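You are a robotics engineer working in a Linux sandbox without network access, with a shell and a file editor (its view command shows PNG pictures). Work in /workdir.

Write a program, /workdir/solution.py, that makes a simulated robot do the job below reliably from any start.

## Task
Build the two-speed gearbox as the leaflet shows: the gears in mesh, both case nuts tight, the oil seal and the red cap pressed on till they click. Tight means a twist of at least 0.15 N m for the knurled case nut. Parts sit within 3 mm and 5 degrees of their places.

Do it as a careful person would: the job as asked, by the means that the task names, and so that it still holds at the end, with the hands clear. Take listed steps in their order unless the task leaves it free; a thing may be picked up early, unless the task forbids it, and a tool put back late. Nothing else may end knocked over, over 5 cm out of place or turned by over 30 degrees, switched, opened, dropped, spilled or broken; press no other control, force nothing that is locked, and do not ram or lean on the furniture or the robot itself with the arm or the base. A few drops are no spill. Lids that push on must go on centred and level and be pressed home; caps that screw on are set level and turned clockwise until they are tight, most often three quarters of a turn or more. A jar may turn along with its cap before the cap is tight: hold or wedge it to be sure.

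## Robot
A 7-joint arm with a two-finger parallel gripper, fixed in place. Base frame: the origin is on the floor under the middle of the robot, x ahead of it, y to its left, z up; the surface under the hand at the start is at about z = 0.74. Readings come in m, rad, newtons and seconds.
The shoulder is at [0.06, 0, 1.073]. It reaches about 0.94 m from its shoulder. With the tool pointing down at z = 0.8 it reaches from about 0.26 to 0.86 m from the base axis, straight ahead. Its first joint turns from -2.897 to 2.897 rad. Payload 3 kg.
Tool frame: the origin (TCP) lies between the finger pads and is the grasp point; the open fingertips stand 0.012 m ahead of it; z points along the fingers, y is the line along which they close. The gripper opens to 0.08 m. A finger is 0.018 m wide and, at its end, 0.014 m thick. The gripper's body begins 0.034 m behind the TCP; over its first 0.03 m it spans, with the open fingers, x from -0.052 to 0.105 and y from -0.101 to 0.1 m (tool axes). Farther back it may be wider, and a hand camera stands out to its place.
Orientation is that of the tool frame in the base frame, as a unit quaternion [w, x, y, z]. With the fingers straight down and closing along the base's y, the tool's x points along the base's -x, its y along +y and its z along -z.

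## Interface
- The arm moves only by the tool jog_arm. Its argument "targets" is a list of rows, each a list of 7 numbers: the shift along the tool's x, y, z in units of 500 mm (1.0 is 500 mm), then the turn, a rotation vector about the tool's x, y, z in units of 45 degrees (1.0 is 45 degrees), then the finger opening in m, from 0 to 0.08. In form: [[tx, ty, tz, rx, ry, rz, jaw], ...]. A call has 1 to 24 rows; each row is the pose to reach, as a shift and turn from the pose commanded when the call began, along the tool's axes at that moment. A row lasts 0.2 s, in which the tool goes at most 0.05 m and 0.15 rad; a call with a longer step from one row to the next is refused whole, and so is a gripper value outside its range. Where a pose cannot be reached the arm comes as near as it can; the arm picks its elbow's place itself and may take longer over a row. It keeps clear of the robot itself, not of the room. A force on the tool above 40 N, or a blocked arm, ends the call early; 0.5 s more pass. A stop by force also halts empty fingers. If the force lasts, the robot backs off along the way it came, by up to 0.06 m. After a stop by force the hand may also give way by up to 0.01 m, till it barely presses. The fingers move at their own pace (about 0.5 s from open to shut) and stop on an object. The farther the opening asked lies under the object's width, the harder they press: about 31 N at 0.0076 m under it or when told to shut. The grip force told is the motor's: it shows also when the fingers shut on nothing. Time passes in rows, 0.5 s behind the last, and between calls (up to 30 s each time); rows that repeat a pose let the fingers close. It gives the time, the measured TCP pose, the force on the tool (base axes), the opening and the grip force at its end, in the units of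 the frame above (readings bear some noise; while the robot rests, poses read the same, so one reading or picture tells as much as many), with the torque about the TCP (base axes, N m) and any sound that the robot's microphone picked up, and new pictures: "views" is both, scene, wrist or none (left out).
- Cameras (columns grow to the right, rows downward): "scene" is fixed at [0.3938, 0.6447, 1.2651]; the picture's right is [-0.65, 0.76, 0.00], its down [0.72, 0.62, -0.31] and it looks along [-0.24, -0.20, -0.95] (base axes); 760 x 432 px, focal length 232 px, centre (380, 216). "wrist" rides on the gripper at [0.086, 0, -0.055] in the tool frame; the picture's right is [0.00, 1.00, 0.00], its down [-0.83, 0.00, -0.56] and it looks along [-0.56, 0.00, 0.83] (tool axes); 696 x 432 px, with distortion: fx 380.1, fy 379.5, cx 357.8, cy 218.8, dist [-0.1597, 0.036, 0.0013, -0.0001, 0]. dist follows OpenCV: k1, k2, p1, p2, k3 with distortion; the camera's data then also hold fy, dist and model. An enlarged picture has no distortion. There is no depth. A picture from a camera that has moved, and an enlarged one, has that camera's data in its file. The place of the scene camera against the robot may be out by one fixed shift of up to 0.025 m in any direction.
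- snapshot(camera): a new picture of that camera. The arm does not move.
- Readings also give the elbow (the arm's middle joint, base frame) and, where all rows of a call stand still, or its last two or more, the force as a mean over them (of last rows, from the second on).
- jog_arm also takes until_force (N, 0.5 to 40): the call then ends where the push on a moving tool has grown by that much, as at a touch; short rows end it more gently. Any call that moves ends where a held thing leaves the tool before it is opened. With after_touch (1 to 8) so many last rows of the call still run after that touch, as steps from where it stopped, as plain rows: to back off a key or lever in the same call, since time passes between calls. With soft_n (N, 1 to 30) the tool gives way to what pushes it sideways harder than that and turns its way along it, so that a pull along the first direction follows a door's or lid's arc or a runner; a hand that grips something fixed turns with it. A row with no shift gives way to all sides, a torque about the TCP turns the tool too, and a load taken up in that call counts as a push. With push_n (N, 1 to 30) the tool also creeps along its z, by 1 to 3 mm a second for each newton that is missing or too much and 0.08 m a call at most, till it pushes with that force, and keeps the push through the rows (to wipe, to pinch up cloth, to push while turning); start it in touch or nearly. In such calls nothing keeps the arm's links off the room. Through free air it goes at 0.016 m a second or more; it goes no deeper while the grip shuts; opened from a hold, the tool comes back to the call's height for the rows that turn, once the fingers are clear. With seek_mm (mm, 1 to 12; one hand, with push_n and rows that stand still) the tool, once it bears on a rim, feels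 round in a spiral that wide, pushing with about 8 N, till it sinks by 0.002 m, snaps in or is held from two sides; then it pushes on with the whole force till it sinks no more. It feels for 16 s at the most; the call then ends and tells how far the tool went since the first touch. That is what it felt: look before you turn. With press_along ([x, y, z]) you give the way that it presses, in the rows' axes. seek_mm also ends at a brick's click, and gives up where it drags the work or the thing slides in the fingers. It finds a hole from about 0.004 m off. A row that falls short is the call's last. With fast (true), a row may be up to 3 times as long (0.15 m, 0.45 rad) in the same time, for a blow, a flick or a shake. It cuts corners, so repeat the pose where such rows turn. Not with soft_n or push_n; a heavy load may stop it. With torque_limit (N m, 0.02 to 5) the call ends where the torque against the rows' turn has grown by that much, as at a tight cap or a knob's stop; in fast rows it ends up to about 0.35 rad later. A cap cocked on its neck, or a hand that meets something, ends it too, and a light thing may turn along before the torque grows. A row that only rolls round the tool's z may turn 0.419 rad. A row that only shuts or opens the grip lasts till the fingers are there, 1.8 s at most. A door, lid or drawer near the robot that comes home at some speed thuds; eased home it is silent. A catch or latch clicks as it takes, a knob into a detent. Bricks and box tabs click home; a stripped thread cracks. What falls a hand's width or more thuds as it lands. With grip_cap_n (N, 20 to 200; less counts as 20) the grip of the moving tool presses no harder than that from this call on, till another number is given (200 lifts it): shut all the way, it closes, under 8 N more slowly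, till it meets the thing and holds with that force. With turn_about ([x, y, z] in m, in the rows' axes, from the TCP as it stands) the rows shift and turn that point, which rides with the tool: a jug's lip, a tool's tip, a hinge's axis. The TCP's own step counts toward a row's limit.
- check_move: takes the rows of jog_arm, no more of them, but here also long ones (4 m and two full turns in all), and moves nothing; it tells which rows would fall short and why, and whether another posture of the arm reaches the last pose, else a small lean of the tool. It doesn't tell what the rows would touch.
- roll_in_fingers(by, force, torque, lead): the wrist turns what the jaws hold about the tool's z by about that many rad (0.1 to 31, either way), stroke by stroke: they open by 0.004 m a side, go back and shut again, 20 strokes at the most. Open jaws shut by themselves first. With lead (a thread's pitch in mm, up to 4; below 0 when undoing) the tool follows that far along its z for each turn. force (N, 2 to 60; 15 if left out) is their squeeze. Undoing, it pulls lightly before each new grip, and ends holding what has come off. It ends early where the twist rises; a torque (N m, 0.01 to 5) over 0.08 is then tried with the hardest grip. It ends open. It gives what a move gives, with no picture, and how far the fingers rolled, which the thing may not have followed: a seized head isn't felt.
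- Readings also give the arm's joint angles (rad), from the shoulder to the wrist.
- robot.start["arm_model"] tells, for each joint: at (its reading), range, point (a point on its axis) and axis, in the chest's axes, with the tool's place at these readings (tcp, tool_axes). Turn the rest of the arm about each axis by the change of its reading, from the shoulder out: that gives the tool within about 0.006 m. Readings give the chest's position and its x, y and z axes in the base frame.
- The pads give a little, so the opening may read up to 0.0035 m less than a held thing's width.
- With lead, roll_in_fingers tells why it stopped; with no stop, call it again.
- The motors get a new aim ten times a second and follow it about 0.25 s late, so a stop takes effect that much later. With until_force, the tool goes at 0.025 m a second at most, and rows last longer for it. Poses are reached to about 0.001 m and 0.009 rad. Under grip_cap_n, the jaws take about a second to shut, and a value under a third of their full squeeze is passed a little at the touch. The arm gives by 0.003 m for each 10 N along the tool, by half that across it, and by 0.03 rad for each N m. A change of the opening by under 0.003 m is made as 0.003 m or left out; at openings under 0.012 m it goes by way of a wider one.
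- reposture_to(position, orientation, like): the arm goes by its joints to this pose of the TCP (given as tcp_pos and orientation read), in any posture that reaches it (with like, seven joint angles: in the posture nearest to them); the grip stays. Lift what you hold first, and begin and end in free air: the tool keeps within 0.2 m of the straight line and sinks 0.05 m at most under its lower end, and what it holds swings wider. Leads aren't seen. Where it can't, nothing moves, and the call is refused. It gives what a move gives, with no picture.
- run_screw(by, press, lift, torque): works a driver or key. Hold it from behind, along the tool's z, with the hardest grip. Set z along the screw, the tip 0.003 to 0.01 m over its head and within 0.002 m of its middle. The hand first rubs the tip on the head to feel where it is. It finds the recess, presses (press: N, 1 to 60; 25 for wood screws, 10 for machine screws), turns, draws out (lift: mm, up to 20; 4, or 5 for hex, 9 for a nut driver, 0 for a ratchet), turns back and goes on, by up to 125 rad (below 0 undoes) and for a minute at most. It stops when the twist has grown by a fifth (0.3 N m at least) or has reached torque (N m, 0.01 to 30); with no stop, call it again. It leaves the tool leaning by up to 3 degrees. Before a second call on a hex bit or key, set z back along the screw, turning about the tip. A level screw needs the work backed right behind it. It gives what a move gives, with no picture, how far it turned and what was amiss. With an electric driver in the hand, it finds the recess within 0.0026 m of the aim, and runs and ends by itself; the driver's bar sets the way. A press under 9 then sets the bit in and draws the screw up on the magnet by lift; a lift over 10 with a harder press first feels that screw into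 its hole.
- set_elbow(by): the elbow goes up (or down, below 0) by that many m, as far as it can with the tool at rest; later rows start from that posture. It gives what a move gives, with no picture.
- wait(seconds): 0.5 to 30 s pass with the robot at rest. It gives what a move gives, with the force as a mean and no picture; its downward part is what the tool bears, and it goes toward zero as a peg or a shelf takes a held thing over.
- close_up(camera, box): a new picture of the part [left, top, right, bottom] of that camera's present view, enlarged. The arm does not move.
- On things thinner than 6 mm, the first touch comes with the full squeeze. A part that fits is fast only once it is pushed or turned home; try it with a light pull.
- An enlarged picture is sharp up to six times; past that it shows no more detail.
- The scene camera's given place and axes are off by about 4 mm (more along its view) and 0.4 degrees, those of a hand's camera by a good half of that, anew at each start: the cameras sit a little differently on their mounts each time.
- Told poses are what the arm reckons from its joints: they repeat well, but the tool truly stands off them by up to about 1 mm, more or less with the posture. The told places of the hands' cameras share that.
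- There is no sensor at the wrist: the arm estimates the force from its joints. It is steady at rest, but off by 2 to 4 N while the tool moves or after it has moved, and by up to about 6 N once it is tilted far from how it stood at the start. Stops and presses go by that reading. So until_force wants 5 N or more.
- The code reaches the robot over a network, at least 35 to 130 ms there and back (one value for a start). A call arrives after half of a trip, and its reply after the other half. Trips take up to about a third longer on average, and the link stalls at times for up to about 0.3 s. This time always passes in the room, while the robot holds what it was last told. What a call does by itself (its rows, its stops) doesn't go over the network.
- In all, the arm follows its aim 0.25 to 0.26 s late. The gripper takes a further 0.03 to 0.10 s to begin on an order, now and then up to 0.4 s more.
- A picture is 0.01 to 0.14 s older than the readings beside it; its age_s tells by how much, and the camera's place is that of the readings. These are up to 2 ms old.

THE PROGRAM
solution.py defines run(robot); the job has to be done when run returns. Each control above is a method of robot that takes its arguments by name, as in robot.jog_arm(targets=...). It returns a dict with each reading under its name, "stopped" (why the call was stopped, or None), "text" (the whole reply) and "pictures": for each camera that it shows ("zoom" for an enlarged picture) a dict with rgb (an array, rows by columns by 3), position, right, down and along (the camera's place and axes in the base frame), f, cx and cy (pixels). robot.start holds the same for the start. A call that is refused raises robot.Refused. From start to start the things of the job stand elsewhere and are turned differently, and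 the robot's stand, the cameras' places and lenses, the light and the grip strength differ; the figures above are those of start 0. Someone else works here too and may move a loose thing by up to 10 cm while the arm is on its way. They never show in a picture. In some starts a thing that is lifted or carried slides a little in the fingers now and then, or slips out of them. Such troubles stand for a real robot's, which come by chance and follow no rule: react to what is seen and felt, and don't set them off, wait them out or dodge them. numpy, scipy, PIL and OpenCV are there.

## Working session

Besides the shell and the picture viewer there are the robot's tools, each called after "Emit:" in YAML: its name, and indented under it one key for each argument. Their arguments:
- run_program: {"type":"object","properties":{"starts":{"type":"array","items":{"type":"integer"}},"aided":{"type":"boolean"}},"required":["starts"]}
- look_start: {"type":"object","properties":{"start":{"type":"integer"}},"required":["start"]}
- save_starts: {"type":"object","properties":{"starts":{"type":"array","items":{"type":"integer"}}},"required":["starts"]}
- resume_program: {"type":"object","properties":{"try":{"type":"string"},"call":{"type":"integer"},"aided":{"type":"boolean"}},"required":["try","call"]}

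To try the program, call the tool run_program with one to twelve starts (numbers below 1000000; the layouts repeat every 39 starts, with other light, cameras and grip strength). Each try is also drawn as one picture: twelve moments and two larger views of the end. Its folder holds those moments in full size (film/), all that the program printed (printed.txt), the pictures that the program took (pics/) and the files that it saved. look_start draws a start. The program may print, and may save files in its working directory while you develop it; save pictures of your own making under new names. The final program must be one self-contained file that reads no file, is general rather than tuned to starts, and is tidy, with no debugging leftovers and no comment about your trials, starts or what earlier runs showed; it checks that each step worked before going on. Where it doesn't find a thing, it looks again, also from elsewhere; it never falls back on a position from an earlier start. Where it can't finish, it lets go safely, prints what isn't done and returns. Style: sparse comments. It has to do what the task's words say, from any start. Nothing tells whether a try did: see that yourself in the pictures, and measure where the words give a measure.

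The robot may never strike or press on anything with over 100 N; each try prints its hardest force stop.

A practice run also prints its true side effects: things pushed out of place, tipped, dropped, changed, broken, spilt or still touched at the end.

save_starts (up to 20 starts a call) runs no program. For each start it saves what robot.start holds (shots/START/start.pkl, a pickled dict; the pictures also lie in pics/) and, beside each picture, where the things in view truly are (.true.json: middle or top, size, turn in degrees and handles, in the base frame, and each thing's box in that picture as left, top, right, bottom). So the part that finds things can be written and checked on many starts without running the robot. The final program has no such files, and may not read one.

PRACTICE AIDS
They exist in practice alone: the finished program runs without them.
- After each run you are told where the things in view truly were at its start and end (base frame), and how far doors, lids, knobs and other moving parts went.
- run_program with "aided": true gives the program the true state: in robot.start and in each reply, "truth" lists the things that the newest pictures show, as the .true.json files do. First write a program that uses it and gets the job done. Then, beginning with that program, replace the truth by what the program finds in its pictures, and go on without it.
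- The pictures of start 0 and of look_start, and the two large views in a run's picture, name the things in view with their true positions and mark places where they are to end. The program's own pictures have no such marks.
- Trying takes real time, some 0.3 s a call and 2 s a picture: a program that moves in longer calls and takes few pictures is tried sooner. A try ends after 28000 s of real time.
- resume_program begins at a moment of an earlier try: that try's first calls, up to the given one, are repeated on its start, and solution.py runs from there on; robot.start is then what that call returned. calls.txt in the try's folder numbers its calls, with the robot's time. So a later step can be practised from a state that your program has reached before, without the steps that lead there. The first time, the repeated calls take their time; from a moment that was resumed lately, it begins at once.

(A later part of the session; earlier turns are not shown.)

```bash
cd /workdir && ls && wc -l src/*.py dev/*.py
```

```text
dev
mk.py
pics
runs
shots
solution.py
src
start0
t_truth.py
tools_montage.py
v
    87 src/a_geom.py
   171 src/b_shape.py
   116 src/c_parts.py
   137 src/d_arm.py
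   232 src/e_view.py
   200 src/f_bench.py
    79 src/g_plan.py
   320 src/h_job.py
   147 src/i_build.py
    41 dev/base0.py
     1 dev/c0.py
    33 dev/collect1.py
    25 dev/fitcase.py
    49 dev/fitparts.py
    36 dev/hook.py
    27 dev/lib.py
    13 dev/main1.py
    14 dev/odd.py
    20 dev/ortho_all.py
    26 dev/probe.py
     1 dev/rects.py
    12 dev/scene_az.py
    10 dev/see.py
    40 dev/shapefit.py
    10 dev/show.py
    13 dev/stitch.py
     9 dev/t_survey.py
    44 dev/vis0.py
  1913 total
```

```bash
cd /workdir && cat src/a_geom.py src/b_shape.py src/c_parts.py
```

```text
"""Builds the two-speed gearbox. Lengths are in millimetres; poses are 4x4 matrices in the base frame."""
import copy
import functools
import itertools
from dataclasses import dataclass

import cv2
import numpy as np
from scipy.spatial.transform import Rotation

PI = np.pi
UP = np.array([0.0, 0.0, 1.0])


# ---------------------------------------------------------------- geometry

def unit(v):
    v = np.asarray(v, float)
    return v / (np.linalg.norm(v, axis=-1, keepdims=True) + 1e-12)


def norm(v):
    return float(np.linalg.norm(v))


def wrap(angle, period=2 * PI):
    return (angle + period / 2) % period - period / 2


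def rot(vector):
    return Rotation.from_rotvec(np.array(vector, float)).as_matrix()


def rotvec(matrix):
    return Rotation.from_matrix(matrix[:3, :3]).as_rotvec()


def pose(position=(0, 0, 0), rotation=None):
    T = np.eye(4)
    T[:3, 3] = position
    if rotation is not None:
        T[:3, :3] = rotation[:3, :3]
    return T


def spin(angle):
    return pose(rotation=rot([0, 0, angle]))


def inv(T):
    return pose(-T[:3, :3].T @ T[:3, 3], T[:3, :3].T)


def apply(T, points):
    return np.asarray(points, float) @ T[:3, :3].T + T[:3, 3]


def shifted(T, by):
    return pose(T[:3, 3] + by, T)


def heading(v):
    return float(np.arctan2(v[1], v[0]))


def direction(angle):
    return np.array([np.cos(angle), np.sin(angle), 0.0])


def between(a, b):
    """The least rotation that takes direction a to direction b."""
    axis = np.cross(unit(a), unit(b))
    return rot(unit(axis) * np.arctan2(norm(axis), unit(a) @ unit(b)))


def angle_between(a, b):
    return float(np.arccos(np.clip(unit(a) @ unit(b), -1, 1)))


def tilt(T):
    return angle_between(T[:3, 2], UP)


def levelled(T):
    return pose(T[:3, 3], between(T[:3, 2], UP) @ T[:3, :3])


# ---------------------------------------------------------------- shapes

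class Round:
    """A section whose outline keeps a distance (its size) from a rectangle: a circle, a slot or a rounded box."""

    def __init__(self, half_x=0.0, half_y=0.0):
        self.half = np.array([half_x, half_y])

    def size_at(self, xy):
        return np.linalg.norm(np.maximum(np.abs(xy) - self.half, 0), axis=-1)

    def outline(self, size):
        quarter = np.linspace(0, PI / 2, 10)
        signs = ((1, 1), (-1, 1), (-1, -1), (1, -1))
        return np.vstack([self.half * s + size * np.c_[np.cos(quarter + k * PI / 2), np.sin(quarter + k * PI / 2)]
                          for k, s in enumerate(signs)])

    def uprights(self, size, eye):
        found = []
        for side in (1, -1):
            centre = np.zeros(2)
            for _ in range(2):
                ray = eye - centre
                normal = direction(heading(ray) + side * np.arccos(min(1.0, size / max(norm(ray), 1e-6))))[:2]
                centre = np.sign(normal) * self.half
            found.append(centre + size * normal)
        return found if self.size_at(eye) > size else []


class Hexagon:
    """Corners on the x axis; the size is half the width across the flats."""
    NORMALS = np.array([direction(PI / 6 + k * PI / 3)[:2] for k in range(3)])

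    def size_at(self, xy):
        return np.abs(xy @ self.NORMALS.T).max(-1)

    def outline(self, size):
        return np.array([direction(k * PI / 3)[:2] * size / np.cos(PI / 6) for k in range(6)])

    def uprights(self, size, eye):
        return self.outline(size)


class Teeth:
    """flank lists (depth under the tip, half width); the first tooth is phase pitches off x; the size is the tip's radius."""

    def __init__(self, count, tip, flank, phase=0.0):
        self.count, self.first = count, phase * 2 * PI / count
        depth, width = np.array(flank, float).T
        self.depth, self.angle = depth, np.arcsin(width / (tip - depth))

    def size_at(self, xy):
        off = np.abs(wrap(np.arctan2(xy[..., 1], xy[..., 0]) - self.first, 2 * PI / self.count))
        return np.linalg.norm(xy, axis=-1) + np.interp(off, self.angle, self.depth)

    def outline(self, size):
        angles = (np.r_[-self.angle[::-1], self.angle] + self.first + np.arange(self.count)[:, None] * 2 * PI / self.count).ravel()
        radii = np.tile(size - np.r_[self.depth[::-1], self.depth], self.count)
        return np.c_[radii * np.cos(angles), radii * np.sin(angles)]

    def uprights(self, size, eye):
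        return []


CIRCLE, HEXAGON = Round(), Hexagon()


class Piece:
    """A section swept along z; profile lists (z, size). A hole takes material away."""

    def __init__(self, section, profile, at=(0, 0), hole=False, drawn=None):
        self.section, self.at, self.hole = section, np.array(at, float), hole
        self.z, self.size = np.array(profile, float).T
        self.drawn = range(len(self.z)) if drawn is None else drawn

    def contains(self, points, margin):
        z = points[..., 2]
        near = (z > self.z[0] + margin) & (z < self.z[-1] - margin)
        size = np.minimum(np.interp(z[near] - margin, self.z, self.size), np.interp(z[near] + margin, self.z, self.size))
        near[near] = self.section.size_at(points[near][:, :2] - self.at) < size - margin
        return near


class Shape:
    """A rigid thing made of pieces; it tells which of its edges a camera sees."""

    def __init__(self, pieces, spacing):
        self.pieces, self.spacing = pieces, spacing
        rings = [self.sample(np.c_[o, np.full(len(o), p.z[k])]) for p in pieces for k in p.drawn
                 for o in [p.section.outline(p.size[k]) + p.at]]
        points, tangents = (np.vstack(x) for x in zip(*rings))
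        on_surface = ~self.solid(points, 0.15) & self.solid(points, -0.15)
        self.points, self.tangents = points[on_surface], tangents[on_surface]
        low, high = self.points.min(0), self.points.max(0)
        self.middle, self.height = np.r_[0, 0, low[2] + high[2]] / 2, high[2]
        self.radius = np.linalg.norm(self.points[:, :2], axis=1).max()
        self.extent = np.linalg.norm(self.points - self.middle, axis=1).max()
        scatter = np.random.default_rng(0).uniform(low - 0.1, high + 0.1, (3000, 3))
        self.filling = scatter[self.solid(scatter, 0.4)][:80]
        walls = [self.sample(np.c_[o, np.full(len(o), z)])[0][::2] for p in pieces if not p.hole
                 for z in np.linspace(p.z[0], p.z[-1], 2 + int(np.ptp(p.z) / 8))
                 for o in [p.section.outline(np.interp(z, p.z, p.size)) + p.at]]
        self.skin = np.vstack(walls + [self.points[::3]])

    def sample(self, loop):
        steps = np.roll(loop, -1, 0) - loop
        ends = np.cumsum(np.linalg.norm(steps, axis=1))
        count = max(12, int(ends[-1] / self.spacing))
        along = (np.arange(count) + 0.5) * ends[-1] / count
        k = np.searchsorted(ends, along)
        tangents = unit(steps[k])
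        return loop[k] + steps[k] - tangents * (ends[k] - along)[:, None], tangents

    def solid(self, points, margin=0.0):
        inside = np.zeros(points.shape[:-1], bool)
        for p in self.pieces:
            if p.hole:
                inside &= ~p.contains(points, -margin)
            else:
                inside |= p.contains(points, margin)
        return inside

    def hides(self, points, eye):
        rays = unit(eye - points)
        nearest = np.sum((self.middle - points) * rays, 1)
        half = np.sqrt(np.maximum(self.extent ** 2 + nearest ** 2 - np.sum((self.middle - points) ** 2, 1), 0))
        enter, leave = np.maximum(nearest - half, 0.5), nearest + half
        hidden = leave > enter
        ways = enter[hidden, None] + (leave - enter)[hidden, None] * np.linspace(0, 1, 28) ** 1.7
        hidden[hidden] = self.solid(points[hidden, None] + rays[hidden, None] * ways[..., None], 0.12).any(1)
        return hidden

    def edges(self, eye, most=700):
        """Visible edge points and their tangents; eye is in the shape's frame."""
        points, tangents = [self.points], [self.tangents]
        for p in self.pieces:
            for k in np.flatnonzero((np.diff(p.z) > 2.5) & (np.abs(np.diff(p.size)) < 0.01)):
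                z = np.arange(p.z[k] + 0.8, p.z[k + 1] - 0.5, self.spacing / 2)
                for xy in [] if p.hole else p.section.uprights(p.size[k], eye[:2] - p.at):
                    points.append(np.c_[np.tile(xy + p.at, (len(z), 1)), z])
                    tangents.append(np.tile(UP, (len(z), 1)))
        points, tangents = np.vstack(points), np.vstack(tangents)
        some = np.random.default_rng(0).permutation(len(points))[:most]
        points, tangents = points[some], tangents[some]
        seen = ~self.hides(points, eye) & (np.abs(np.sum(unit(eye - points) * tangents, 1)) < 0.97)
        return points[seen], tangents[seen]


def turned(z0, z1, size, lower=0.0, upper=0.0):
    """A straight profile with chamfered ends."""
    return ([(z0, size - lower)] * bool(lower) + [(z0 + abs(lower), size), (z1 - abs(upper), size)]
            + [(z1, size - upper)] * bool(upper))


def bore(z0, z1, size, chamfer, section=CIRCLE, at=(0, 0)):
    return Piece(section, turned(z0, z1, size, -chamfer, -chamfer), at, hole=True)


def ring(radius, height, chamfer, hole, hole_chamfer):
    return [Piece(CIRCLE, turned(0, height, radius, chamfer, chamfer)), bore(0, height, hole, hole_chamfer)]


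def gear(count, hole, section):
    teeth = Teeth(count, count + 2, [(0, 0.3), (2.2, 1.3), (4.3, 1.3)])
    return [Piece(teeth, turned(0, 9, count + 2)), bore(0, 9, hole, 0.8, section)]


def block(half_x, half_y, corner, z0, z1, at=(0, 0), drawn=None):
    return Piece(Round(half_x - corner, half_y - corner), turned(z0, z1, corner), at, drawn=drawn)


# ---------------------------------------------------------------- the things of the job

TABLE, BOARD = 740.0, 749.0
LEAFLET_SLOPE = np.radians(58)
MAIN, LAY = (-19.5, 0), (19.5, 0)
STUDS, DOWEL_HOLES = ((58, 0), (-58, 0)), ((18, -46), (-28, 46))
OUTLINE = Round(32, 20)
SHAFT_FOOT = [Piece(CIRCLE, turned(0, 9, 6, 1)), Piece(CIRCLE, turned(9, 11, 9, 0.4, 0.4)),
              Piece(HEXAGON, [(11, 6.5), (42.7, 6.5), (44.5, 5.2)], drawn=[0, 1])]

PLANK = block(150, 150, 9, 0, 9, drawn=[1])

SHAPES = {
    "board": Shape([PLANK], 6.0),
    "holder board": Shape([PLANK, *[block(3, 55, 0.1, 9, 17, (x, -72)) for x in (-102, -42)],
                           *[block(14, 14, 2, 9, 19, (x, -35)) for x in (45, 108)],
                           *[block(12, 12, 2, 9, 19, (x, 110)) for x in (50, 109)],
                           *[Piece(CIRCLE, turned(9, 19, 2.6), (x, 38)) for x in (48, 109)]], 3.0),
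    "gear board": Shape([PLANK, *[block(3, 17.5, 0.1, 9, 17, (x, -6)) for x in (62, 76.5)]], 3.0),
    "leaflet": Shape([block(208, 260, 0.1, -90, 0, (0, 260), drawn=[1])], 8.0),
    "case": Shape([block(80, 75, 9, 4, 12, drawn=[1]), block(42, 6.5, 0.1, 11, 12.1, (0, -66), drawn=[1]),
                   Piece(Round(31.4, 19.4), turned(27.5, 44, 32.9, 0, 0.5)),
                   Piece(Round(31.1, 19.1), turned(30, 44, 20.9, 0, -0.5), hole=True),
                   *[Piece(CIRCLE, turned(30, 35, 20.45, 0, 0.4), at) for at in (MAIN, LAY)],
                   *[Piece(CIRCLE, turned(30, 35, 16.2, 0, -0.95), at, hole=True) for at in (MAIN, LAY)],
                   *[Piece(CIRCLE, turned(34, 44, 4.15, 0, -0.8), at, hole=True) for at in DOWEL_HOLES],
                   *[Piece(CIRCLE, turned(44, 95, 3, 0, 1), at) for at in STUDS]], 2.0),
    "bearing": Shape(ring(16, 10, 0.65, 6.2, 0.9) + [Piece(CIRCLE, turned(0, 10, r)) for r in (13.1, 8.9)]
                     + [bore(0, 10, 6.2, 0.9)], 1.0),
    "lay shaft": Shape(SHAFT_FOOT + [Piece(CIRCLE, turned(43, 57, 6, 0, 1.4), drawn=[1, 2])], 1.0),
    "main shaft": Shape(SHAFT_FOOT + [Piece(CIRCLE, turned(43, 66.9, 6, 0, 0.6), drawn=[1, 2]),
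                                      Piece(HEXAGON, [(66.9, 5), (74.4, 5), (75.8, 3.5)], drawn=[0, 1]),
                                      Piece(CIRCLE, turned(75, 82, 4, 0, 1), drawn=[1, 2])], 1.0),
    "large gear": Shape(gear(26, 7.8, CIRCLE), 0.8),
    "pinion": Shape(gear(13, 6.75, HEXAGON), 0.8),
    "large brass gear": Shape(gear(22, 7.8, CIRCLE), 0.8),
    "small brass gear": Shape(gear(17, 6.75, HEXAGON), 0.8),
    "selector ring": Shape([Piece(CIRCLE, turned(0, 3.6, 16, 0.4, 0.4)), Piece(CIRCLE, turned(3.6, 8.4, 12.5)),
                            Piece(CIRCLE, turned(8.4, 12, 16, 0.4, 0.4)), bore(0, 12, 6.75, 0.8, HEXAGON)], 1.0),
    "spacer": Shape(ring(11, 12, 0.45, 7.8, 0.7), 1.0),
    "washer": Shape(ring(13, 2, 0, 7.8, 0), 1.0),
    "dowel": Shape([Piece(CIRCLE, turned(0, 22, 4, 0.8, 0.8))], 0.7),
    "gasket": Shape([Piece(OUTLINE, turned(0, 1.5, 32)), bore(0, 1.5, 20, 0, OUTLINE),
                     *[bore(0, 1.5, 3.6, 0, at=at) for at in STUDS], *[bore(0, 1.5, 4.5, 0, at=at) for at in DOWEL_HOLES]], 1.5),
    "cover": Shape([Piece(OUTLINE, turned(0, 36, 32, 0, 1)), Piece(Round(19.5), turned(36, 47, 17, 0, 0.9)),
                    Piece(CIRCLE, turned(42, 47, 11.2, 0, -0.8), MAIN, hole=True), bore(25, 42, 6.3, 0, at=MAIN),
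                    *[bore(0, 36, 3.3, 0.5, at=at) for at in STUDS]], 1.5),
    "nut": Shape([Piece(CIRCLE, turned(0, 4, 6.5)), Piece(CIRCLE, turned(4, 13, 11, 0.4, 0.4)), bore(0, 13, 3.3, 0.6)], 1.0),
    "seal": Shape(ring(11, 8, 0.7, 6.3, 0.5), 1.0),
    "sprocket": Shape([Piece(Teeth(12, 26.5, [(0, 1.4), (4, 2.4), (5.8, 3.5), (6.5, 5.1)], 0.5), turned(2, 6, 26.5)),
                       Piece(CIRCLE, turned(0, 8, 12.5, 0.5, 0.5)), bore(0, 8, 5.25, 0.8, HEXAGON)], 0.8),
    "cap": Shape([Piece(CIRCLE, turned(0, 12.4, 9, 0, 1.6)), bore(-1, 9, 4, 0)], 1.0),
}


TIPPED = ((17, 10), (34, 14))
ROLLING = ((17, 8), (35, 12), (55, 12), (90, 24))
TUMBLING = ROLLING + ((125, 12), (145, 12), (163, 8))


def around(width, count=24, first=0.0):
    """Grips across a part's axis: the middle of each, the camera's side and the width held."""
    return [((0, 0), first + 2 * PI * k / count, width) for k in range(count)]


def along_band():
    spots = [((x, y), 0.0) for x in (-6, 8, 15, 22) for y in (-46, 46)]
    spots += [((32 + 26 * np.cos(a), side * (20 + 26 * np.sin(a))), side * a + PI / 2) for a in (1.05, 1.3) for side in (1, -1)]
    return [(at, turn + half, 12.5) for at, turn in spots for half in (0, PI)]


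@dataclass
class Kind:
    """How a part looks, may lie and is held."""
    colours: tuple
    leans: tuple            # (degrees, directions to try)
    grips: list
    tip: float              # height of the fingertips over the part's foot
    span: tuple             # the heights between which the fingers may bear on it
    period: float = 0.0     # the turn after which its outline repeats
    phases: int = 1
    count: int = 1
    raised: float = 0.0     # height of its rest over the board
    sided: bool = False     # has a right way up


KINDS = {
    "bearing": Kind(("blue", "grey"), TIPPED, around(32), 5.5, (0.7, 9.3), count=2),
    "lay shaft": Kind(("grey",), ((92, 40),), around(13, 6), 25, (12, 42), PI / 3, 4, sided=True),
    "main shaft": Kind(("grey",), ((91, 48),), around(12), 46, (45, 66), PI / 3, 4, raised=1, sided=True),
    "large gear": Kind(("grey",), TIPPED, around(55.7, 26), 2, (0, 9), 2 * PI / 26, 3),
    "pinion": Kind(("grey",), TIPPED, around(29.5, 26, PI / 2), 4, (0, 9), 2 * PI / 13, 5),
    "selector ring": Kind(("grey",), ROLLING, around(32), 1.5, (0.4, 11.6), PI / 3, 2),
    "spacer": Kind(("bronze",), ROLLING, around(22), 3, (0.5, 11.5)),
    "small brass gear": Kind(("brass",), TIPPED, around(37.7, 34, PI / 2), 2, (0, 9), 2 * PI / 17, 4),
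    "large brass gear": Kind(("brass",), TIPPED, around(47.6, 22), 4, (0, 9), 2 * PI / 22, 3),
    "washer": Kind(("grey",), TIPPED, around(26), -2.5, (0, 2), raised=8),
    "dowel": Kind(("brass",), ((65, 16), (90, 24)), around(8), 11, (0.8, 21.2), count=2),
    "gasket": Kind(("green",), (), along_band(), -2.5, (0, 1.5), 2 * PI, 72, raised=8, sided=True),
    "cover": Kind(("grey",), (), around(34, 2), 37.5, (37, 46), 2 * PI, 72, sided=True),
    "nut": Kind(("grey",), TUMBLING, around(22), 5, (4.4, 12.6), count=2, sided=True),
    "seal": Kind(("deep green", "green"), ROLLING, around(22), 2, (0.7, 7.3)),
    "sprocket": Kind(("grey",), TIPPED, around(52, 12), 1.2, (2, 6), PI / 6, 4),
    "cap": Kind(("red",), TUMBLING, around(18), 2, (0, 10.8), sided=True),
}


class Thing:
    def __init__(self, name, T):
        self.name, self.shape, self.pose = name, SHAPES[name], T

    @property
    def middle(self):
        return apply(self.pose, self.shape.middle)
```

```bash
cd /workdir && cat src/d_arm.py src/e_view.py
```

```text
# ---------------------------------------------------------------- the arm

SHOULDER = np.array([60.0, 0.0, 1073.0])
TIP = 12.0
CAMERA_TILT = np.arctan2(0.5627, 0.8267)
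CAMERA = pose([85.8, 0, -55.0], np.c_[[0, 1, 0], [-np.cos(CAMERA_TILT), 0, -np.sin(CAMERA_TILT)],
                                      [-np.sin(CAMERA_TILT), 0, np.cos(CAMERA_TILT)]])
FLIP = pose(rotation=np.diag([1.0, -1.0, -1.0]))
ROLL_RANGE = (-3.45, 1.88)


def azimuth(point):
    return heading(np.asarray(point) - SHOULDER)


def hand(position, yaw, pitch=0.0):
    """Tool pose with the fingers down and the camera toward yaw; pitch lifts the camera's side."""
    return pose(position, (spin(yaw) @ FLIP)[:3, :3] @ rot([0, pitch, 0]))


def lean_and_yaw(T):
    lean = between(-UP, T[:3, 2])
    return rotvec(lean), heading(lean.T @ T[:3, 0])


def wrist_centre(T):
    flange = T[:3, 3] - 207 * T[:3, 2]
    return flange - 88 * unit(between(-UP, T[:3, 2]) @ direction(azimuth(flange)))


def wrist_roll(T):
    """About what the last joint reads at this tool pose."""
    middle = np.mean(ROLL_RANGE)
    return middle + wrap(azimuth(wrist_centre(T)) - lean_and_yaw(T)[1] + PI - middle)


def reachable(T, stretch=706.0):
    return (290 < norm(wrist_centre(T) - SHOULDER) < stretch and ROLL_RANGE[0] < wrist_roll(T) < ROLL_RANGE[1])


def aimed_at(point, distance, yaw, slant):
    """Tool pose whose camera, on the side yaw and slant from the vertical, looks at point."""
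    T = hand((0, 0, 0), yaw, CAMERA_TILT - slant)
    camera = T @ CAMERA
    return shifted(T, point - camera[:3, 2] * distance - camera[:3, 3])


class Arm:
    """Moves the tool to poses in the base frame, keeping track of the commanded pose."""

    def __init__(self, robot):
        self.robot, self.reply = robot, robot.start
        self.aim, self.jaw = self.tool, 80.0
        self.heard = ""

    @property
    def tool(self):
        w, x, y, z = self.reply["orientation"]
        return pose(1000 * np.array(self.reply["tcp_pos"]), Rotation.from_quat([x, y, z, w]).as_matrix())

    @property
    def width(self):
        return 1000 * self.reply["grip_width"]

    def rows(self, poses, jaws):
        steps = [inv(self.aim) @ T for T in poses]
        return [[*map(float, s[:3, 3] / 500), *map(float, rotvec(s) / (PI / 4)), float(np.clip(jaw / 1000, 0, 0.08))]
                for s, jaw in zip(steps, jaws)]

    def note(self, reply):
        self.reply = reply
        self.heard += " ".join(line for line in reply["text"].splitlines() if "sound" in line or "heard" in line)

    def send(self, poses, pressing=False, **options):
        """One call through the poses; tells whether it ran to its end."""
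        begin = self.aim
        self.note(self.robot.jog_arm(targets=self.rows(poses, [self.jaw] * len(poses)), **options))
        here = self.tool
        if "on the row's line" in self.reply["text"]:
            line = [begin] + list(poses)
            fine = [self.blend(a, b, f) for a, b in zip(line, line[1:]) for f in np.linspace(0, 1, 21)]
            self.aim = min(fine, key=lambda T: norm(T[:3, 3] - here[:3, 3]) + 30 * norm(rotvec(inv(T) @ here)))
        elif self.reply["stopped"] or "out of reach" in self.reply["text"] or "push_n" in options:
            self.aim = here
        else:
            self.aim = poses[-1]
            if not pressing:
                self.catch_up()
        return not self.reply["stopped"] and "out of reach" not in self.reply["text"]

    def catch_up(self):
        """A lag beyond the arm's own slack means that the commanded pose is misjudged."""
        here = self.tool
        shift, turn = here[:3, 3] - self.aim[:3, 3], rotvec(here @ inv(self.aim))
        shift *= max(0.0, 1 - 1.0 / (norm(shift) + 1e-9))
        turn *= max(0.0, 1 - 0.010 / (norm(turn) + 1e-9))
        self.aim = pose(self.aim[:3, 3] + shift, rot(turn) @ self.aim[:3, :3])

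    @staticmethod
    def blend(a, b, f):
        return pose(a[:3, 3] + f * (b[:3, 3] - a[:3, 3]), a[:3, :3] @ rot(f * rotvec(inv(a) @ b)))

    def path(self, a, b, step):
        """Poses from a to b that turn the wrist the way its joint allows."""
        (lean_a, yaw_a), (lean_b, yaw_b) = lean_and_yaw(a), lean_and_yaw(b)
        turn = wrap(azimuth(wrist_centre(b)) - azimuth(wrist_centre(a))) - wrist_roll(b) + wrist_roll(a)
        turn += wrap(yaw_b - yaw_a - turn)
        if abs(wrap(turn)) < 0.15 and norm(b[:3, 3] - a[:3, 3]) < 50:
            turn = wrap(turn)
        count = max(1, int(np.ceil(max(norm(b[:3, 3] - a[:3, 3]) / step,
                                       (np.hypot(turn, norm(lean_b - lean_a)) + 0.3 * abs(turn) * max(norm(lean_a), norm(lean_b))) / 0.14))))
        return [pose(a[:3, 3] + f * (b[:3, 3] - a[:3, 3]),
                     rot(lean_a + f * (lean_b - lean_a)) @ hand((0, 0, 0), yaw_a + f * turn)[:3, :3])
                for f in np.arange(1, count + 1) / count]

    def move(self, *stations, step=48.0, rest=1, **options):
        """Goes through the stations in straight lines; tells whether it got to the last."""
        poses, last = [], self.aim
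        for station in stations:
            poses += self.path(last, station, step)
            last = station
        poses += [last] * rest
        while poses:
            count = min(len(poses), 24)
            count = next((k for k in range(count) if norm(rotvec(inv(self.aim) @ poses[k])) > 2.9), count)
            if not self.send(poses[:count], **options):
                return False
            poses = poses[count:]
            if poses:
                poses = self.path(self.aim, poses[0], 49.0) + poses[1:]
        return True

    def grip(self, opening, **options):
        self.jaw = opening
        self.send([self.aim], pressing=True, **options)


# ---------------------------------------------------------------- seeing

TINTS = {"wood": (0.17, -0.37), "table": (-0.25, -0.21), "grey": (0.0, -0.06), "brass": (0.22, -0.7),
         "bronze": (0.55, -0.55), "brown": (0.37, -0.38), "green": (-0.43, -0.34), "deep green": (-0.65, -0.24),
         "blue": (-0.22, 0.27), "red": (0.85, -0.05)}


class View:
    """An undistorted picture. mount corrects the camera's told place on the hand; cast is the light's colour."""
    mount, cast = np.eye(4), np.zeros(2)

    def __init__(self, picture, tool=None, opening=80.0):
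        self.rgb, self.opening = picture["rgb"], opening
        self.f, self.centre = float(picture["f"]), np.array([picture["cx"], picture["cy"]]) - 0.5
        axes = Rotation.from_matrix(np.c_[picture["right"], picture["down"], picture["along"]]).as_matrix()
        self.tool = None if tool is None else pose(tool[:3, 3], axes @ CAMERA[:3, :3].T)
        self.told = pose(1000 * np.asarray(picture["position"]), axes) if tool is None else self.tool @ CAMERA
        self.forget()

    def forget(self):
        self.size = np.array(self.rgb.shape[1::-1])
        self.log = np.log(self.rgb.astype(np.float32) + 14)
        self.tensors, self.tints = {}, None

    def cropped(self, point, half, scale):
        """The part round a point, with scale pixels to a millimetre."""
        crop, k, size = copy.copy(self), scale / self.scale(point), 2 * int(half * scale) + 1
        offset = size // 2 - k * self.project(point)
        smooth = cv2.GaussianBlur(self.rgb, (0, 0), 0.4 / k) if k < 0.8 else self.rgb
        crop.rgb = cv2.warpAffine(smooth, np.c_[k * np.eye(2), offset], (size, size), borderMode=cv2.BORDER_REPLICATE)
        crop.f, crop.centre = k * self.f, k * self.centre + offset
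        crop.forget()
        return crop

    def chroma(self):
        smooth = cv2.GaussianBlur(self.log, (0, 0), 0.9)
        return smooth[..., ::2] - smooth[..., 1:2] - View.cast.astype(np.float32)

    def tint(self, *names):
        """How likely each pixel has one of these colours."""
        if self.tints is None:
            gaps = np.square(self.chroma()[:, :, None] - np.float32(list(TINTS.values()))).sum(-1)
            odds = np.exp((gaps.min(-1, keepdims=True) - gaps) / 0.012)
            self.tints = odds / odds.sum(-1, keepdims=True)
        return self.tints[..., [list(TINTS).index(name) for name in names]].sum(-1)

    @property
    def camera(self):
        return self.told if self.tool is None else self.told @ View.mount

    @property
    def eye(self):
        return self.camera[:3, 3]

    def project(self, points):
        p = apply(inv(self.camera), points)
        return p[..., :2] / np.maximum(p[..., 2:], 1.0) * self.f + self.centre

    def onto(self, pixels, height):
        """Where the rays through the pixels meet a level plane."""
        pixels = np.asarray(pixels, float)
        rays = np.concatenate([(pixels - self.centre) / self.f, np.ones_like(pixels[..., :1])], -1) @ self.camera[:3, :3].T
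        return self.eye + rays * (height - self.eye[2]) / np.minimum(rays[..., 2:], -0.05)

    def scale(self, point):
        """Pixels to a millimetre."""
        return self.f / max(20.0, apply(inv(self.camera), point)[2])

    def shows(self, points, margin=3):
        """Which points are in the picture and not behind a finger."""
        pixels = self.project(points)
        shown = ((pixels > margin) & (pixels < self.size - 1 - margin)).all(-1)
        if self.tool is None:
            return shown
        eye = apply(inv(self.tool), self.eye)
        rays = apply(inv(self.tool), points) - eye
        rays[np.abs(rays) < 1e-6] = 1e-6
        for side in (1, -1):
            for near, far, back, front in ((0.3, 15.5, -9.0, TIP + 0.5), (9.0, 40.0, -45.0, -4.0)):
                a = (np.array([-10, side * (self.opening / 2 + near), back]) - eye) / rays
                b = (np.array([10, side * (self.opening / 2 + far), front]) - eye) / rays
                enter, leave = np.minimum(a, b).max(-1), np.maximum(a, b).min(-1)
                shown &= (enter > leave) | (enter > 1)
        return shown

    def sample(self, image, pixels):
        pixels = np.asarray(pixels, np.float32)
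        flat = pixels.reshape(-1, 1, 2) if pixels.ndim < 3 else pixels
        values = cv2.remap(image, flat[..., 0], flat[..., 1], cv2.INTER_LINEAR, borderMode=cv2.BORDER_REPLICATE)
        return values.reshape(pixels.shape[:-1] + image.shape[2:])

    def tensor(self, blur):
        if blur not in self.tensors:
            smooth = cv2.GaussianBlur(self.log, (0, 0), blur)
            gx, gy = (cv2.Sobel(smooth, -1, *order) * (blur / 8) for order in ((1, 0), (0, 1)))
            self.tensors[blur] = np.dstack([(gx * gx).sum(2), (gx * gy).sum(2), (gy * gy).sum(2)])
        return self.tensors[blur]

    def normals(self, points, tangents):
        along = unit(self.project(points + 0.1 * tangents) - self.project(points))
        return np.c_[-along[:, 1], along[:, 0]]

    def match(self, points, tangents, reach):
        """For each model edge point: its normal, the way to the likeliest edge along it, and that edge's strength."""
        n = self.normals(points, tangents)
        blur = 0.9 if reach < 6 else 1.4 if reach < 14 else 2.5
        step = 0.6 * blur
        ways = np.arange(-int(reach / step) - 1, int(reach / step) + 2) * step
        J = self.sample(self.tensor(blur), self.project(points)[:, None] + n[:, None] * ways[:, None])
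        across = J[..., 0] * n[:, :1] ** 2 + 2 * J[..., 1] * n[:, :1] * n[:, 1:] + J[..., 2] * n[:, 1:] ** 2
        edge = np.sqrt(np.maximum(3 * across - 2 * (J[..., 0] + J[..., 2]), 0))
        a, b, c = edge[:, :-2], edge[:, 1:-1], edge[:, 2:]
        strength = b * b / (b * b + 0.025 ** 2) * ((b >= a) & (b > c))
        best = np.arange(len(n)), np.argmax(strength * np.exp(-2 * (ways[1:-1] / reach) ** 2), 1)
        finer = np.clip(0.5 * (a - c)[best] / np.minimum((a - 2 * b + c)[best], -1e-9), -0.5, 0.5)
        return n, ways[1:-1][best[1]] + step * finer, strength[best]


def edge_terms(view, shape, T, reach, blockers=(), most=700):
    """Visible edge points, the pixel gradient along each one's normal, the way to the seen edge, its strength."""
    points, tangents = shape.edges(apply(inv(T), view.eye), most)
    points, tangents = apply(T, points), tangents @ T[:3, :3].T
    shown = view.shows(points)
    for other in blockers:
        shown[shown] = ~other.shape.hides(apply(inv(other.pose), points[shown]), apply(inv(other.pose), view.eye))
    points, tangents = points[shown], tangents[shown]
    if len(points) < 8:
        return np.zeros((0, 3)), np.zeros((0, 3)), np.zeros(0), np.zeros(0)
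    n, ways, strength = view.match(points, tangents, max(2.0, reach * view.scale(points.mean(0))))
    p = apply(inv(view.camera), points)
    gradient = np.c_[n, -np.sum(n * p[:, :2], 1) / p[:, 2]] * (view.f / p[:, 2:])
    return points, gradient @ view.camera[:3, :3].T, ways, strength


def robust_step(rows, ways, weights, cuts, prior, pull):
    step = np.zeros(rows.shape[1])
    for _ in range(6):
        w = weights / (1 + ((ways - rows @ step) / cuts) ** 2)
        step = np.linalg.solve(rows.T @ (rows * w[:, None]) + prior, rows.T @ (w * ways) + prior @ pull)
    return step


def nudged(T, step, about):
    return pose(about + step[:3], rot(step[3:6])) @ shifted(T, -about)


def fit(shape, T, views, reaches, slack=(30, 30, 30, 1, 1, 1), axes=np.eye(3), blockers=()):
    """Draws a shape's edges onto those seen; slack tells how far it may be off T, along and about the axes."""
    start, frame = T, np.kron(np.eye(2), axes[:3, :3])
    prior = frame @ np.diag(1 / np.square(slack)) @ frame.T
    for reach in reaches:
        middle, stack = apply(T, shape.middle), []
        for view in views:
            points, gradient, ways, strength = edge_terms(view, shape, T, reach, blockers)
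            cut = np.full(len(ways), max(0.6, reach * view.scale(middle) / 4))
            stack.append((np.c_[gradient, np.cross(points - middle, gradient)], ways, strength * 60 / (len(ways) + 30) / cut ** 2, cut))
        pull = np.r_[apply(start, shape.middle) - middle, rotvec(start @ inv(T))]
        T = nudged(T, robust_step(*map(np.concatenate, zip(*stack)), prior, pull), middle)
    return T


def support(shape, T, views, blockers=()):
    """The share of a shape's edges that the views bear out."""
    shares = []
    for view in views:
        ways, strength = edge_terms(view, shape, T, 0.9, blockers)[2:]
        shares += list(strength * np.exp(-(ways / max(1.2, 0.4 * view.scale(T[:3, 3]))) ** 2))
    return float(np.sum(shares) / (len(shares) + 8))


def calibrate(shape, T, views):
    """Finds the camera's true place on the hand together with the pose of a thing that stands on the table."""
    slack = np.r_[30, 30, 0.3, 0.002, 0.002, 1, 3, 3, 5, 0.006, 0.006, 0.006, np.full(3 * len(views), 0.3)]
    total, terms = np.zeros(len(slack)), []
    for view in views:
        own = search(view, shape, ("grey", "blue"), [T @ spin(turn) for turn in (0, -0.02, 0.02)], 12)[0]
        own = fit(shape, own, [view], (4, 3, 2, 1.5, 1, 0.8, 0.6), (9, 9, 9, 0.02, 0.02, 0.1))
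        points, gradient, ways, strength = edge_terms(view, shape, own, 0.6, most=2500)
        terms.append((apply(inv(own), points), apply(inv(view.camera), points), gradient @ view.camera[:3, :3], ways, strength))
    for cut in (30, 5, 1, 0.7):
        stack = []
        for k, (view, (model, seen, slope, ways, strength)) in enumerate(zip(views, terms)):
            points, gradient = apply(T, model), slope @ view.camera[:3, :3].T
            each = np.zeros((len(ways), len(views), 3))
            each[:, k] = gradient
            rows = np.c_[gradient, np.cross(points - T[:3, 3], gradient), -slope, -np.cross(seen, slope), each.reshape(len(ways), -1)]
            ways = ways + np.sum(slope * (seen - apply(inv(view.camera), points)), 1)
            stack.append((rows, ways, strength * 500 / (len(ways) + 30), np.full(len(ways), cut)))
        step = robust_step(*map(np.concatenate, zip(*stack)), np.diag(slack ** -2.0), -total)
        total[:12] += step[:12]
        T = nudged(T, step, T[:3, 3])
        View.mount = View.mount @ pose(step[6:9], rot(step[9:12]))
    return T


def search(view, shape, colours, poses, radius):
    """Slides each pose across the picture by up to radius; returns the best place of each, best first."""
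    middle = apply(poses[0], shape.middle)
    scale = np.clip(34 / shape.extent, 0.7, 2.4)
    crop = view.cropped(middle, 1.5 * shape.extent + radius + 12, scale)
    J, maps = crop.tensor(0.9), []
    for c, s in (direction(k * PI / 8)[:2] for k in range(8)):
        edge = np.maximum(3 * (J[..., 0] * c * c + 2 * J[..., 1] * c * s + J[..., 2] * s * s) - 2 * (J[..., 0] + J[..., 2]), 0)
        edge = np.float32(edge / (edge + 0.035 ** 2))
        maps.append(0.5 * (edge + cv2.dilate(edge, np.ones((3, 3)))) - 0.6 * cv2.blur(edge, (11, 11)))
    reach = int(radius * scale)
    windows = np.lib.stride_tricks.sliding_window_view(np.array(maps + [crop.tint(*colours)]), (2 * reach + 1,) * 2, (1, 2))

    def mean(channel, pixels):
        x, y = np.clip(np.round(pixels).astype(int) - reach, 0, windows.shape[1] - 1).T
        return windows[channel, y, x].mean(0)

    found = []
    for T in poses:
        points, tangents = shape.edges(apply(inv(T), view.eye), 300)
        points = apply(T, points)
        n = crop.normals(points, tangents @ T[:3, :3].T)
        score = mean(np.round(np.arctan2(n[:, 1], n[:, 0]) * 8 / PI).astype(int) % 8, crop.project(points))
        score += 0.25 * mean(8, crop.project(apply(T, shape.filling))) - 0.2 * mean(8, surround(crop, shape, T))
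        y, x = np.unravel_index(score.argmax(), score.shape)
        middle = apply(T, shape.middle)
        found.append((score.max(), shifted(T, crop.onto(crop.project(middle) + [x - reach, y - reach], middle[2]) - middle)))
    return [T for _, T in sorted(found, key=lambda pair: -pair[0])]


def surround(view, shape, T):
    """Pixels just outside a shape's outline."""
    pixels = view.project(apply(T, shape.points))
    ways = np.array([direction(k * PI / 12)[:2] for k in range(24)])
    return pixels[np.argmax(pixels @ ways.T, 0)] + ways * (1.5 + 1.5 * view.scale(T[:3, 3]))
```

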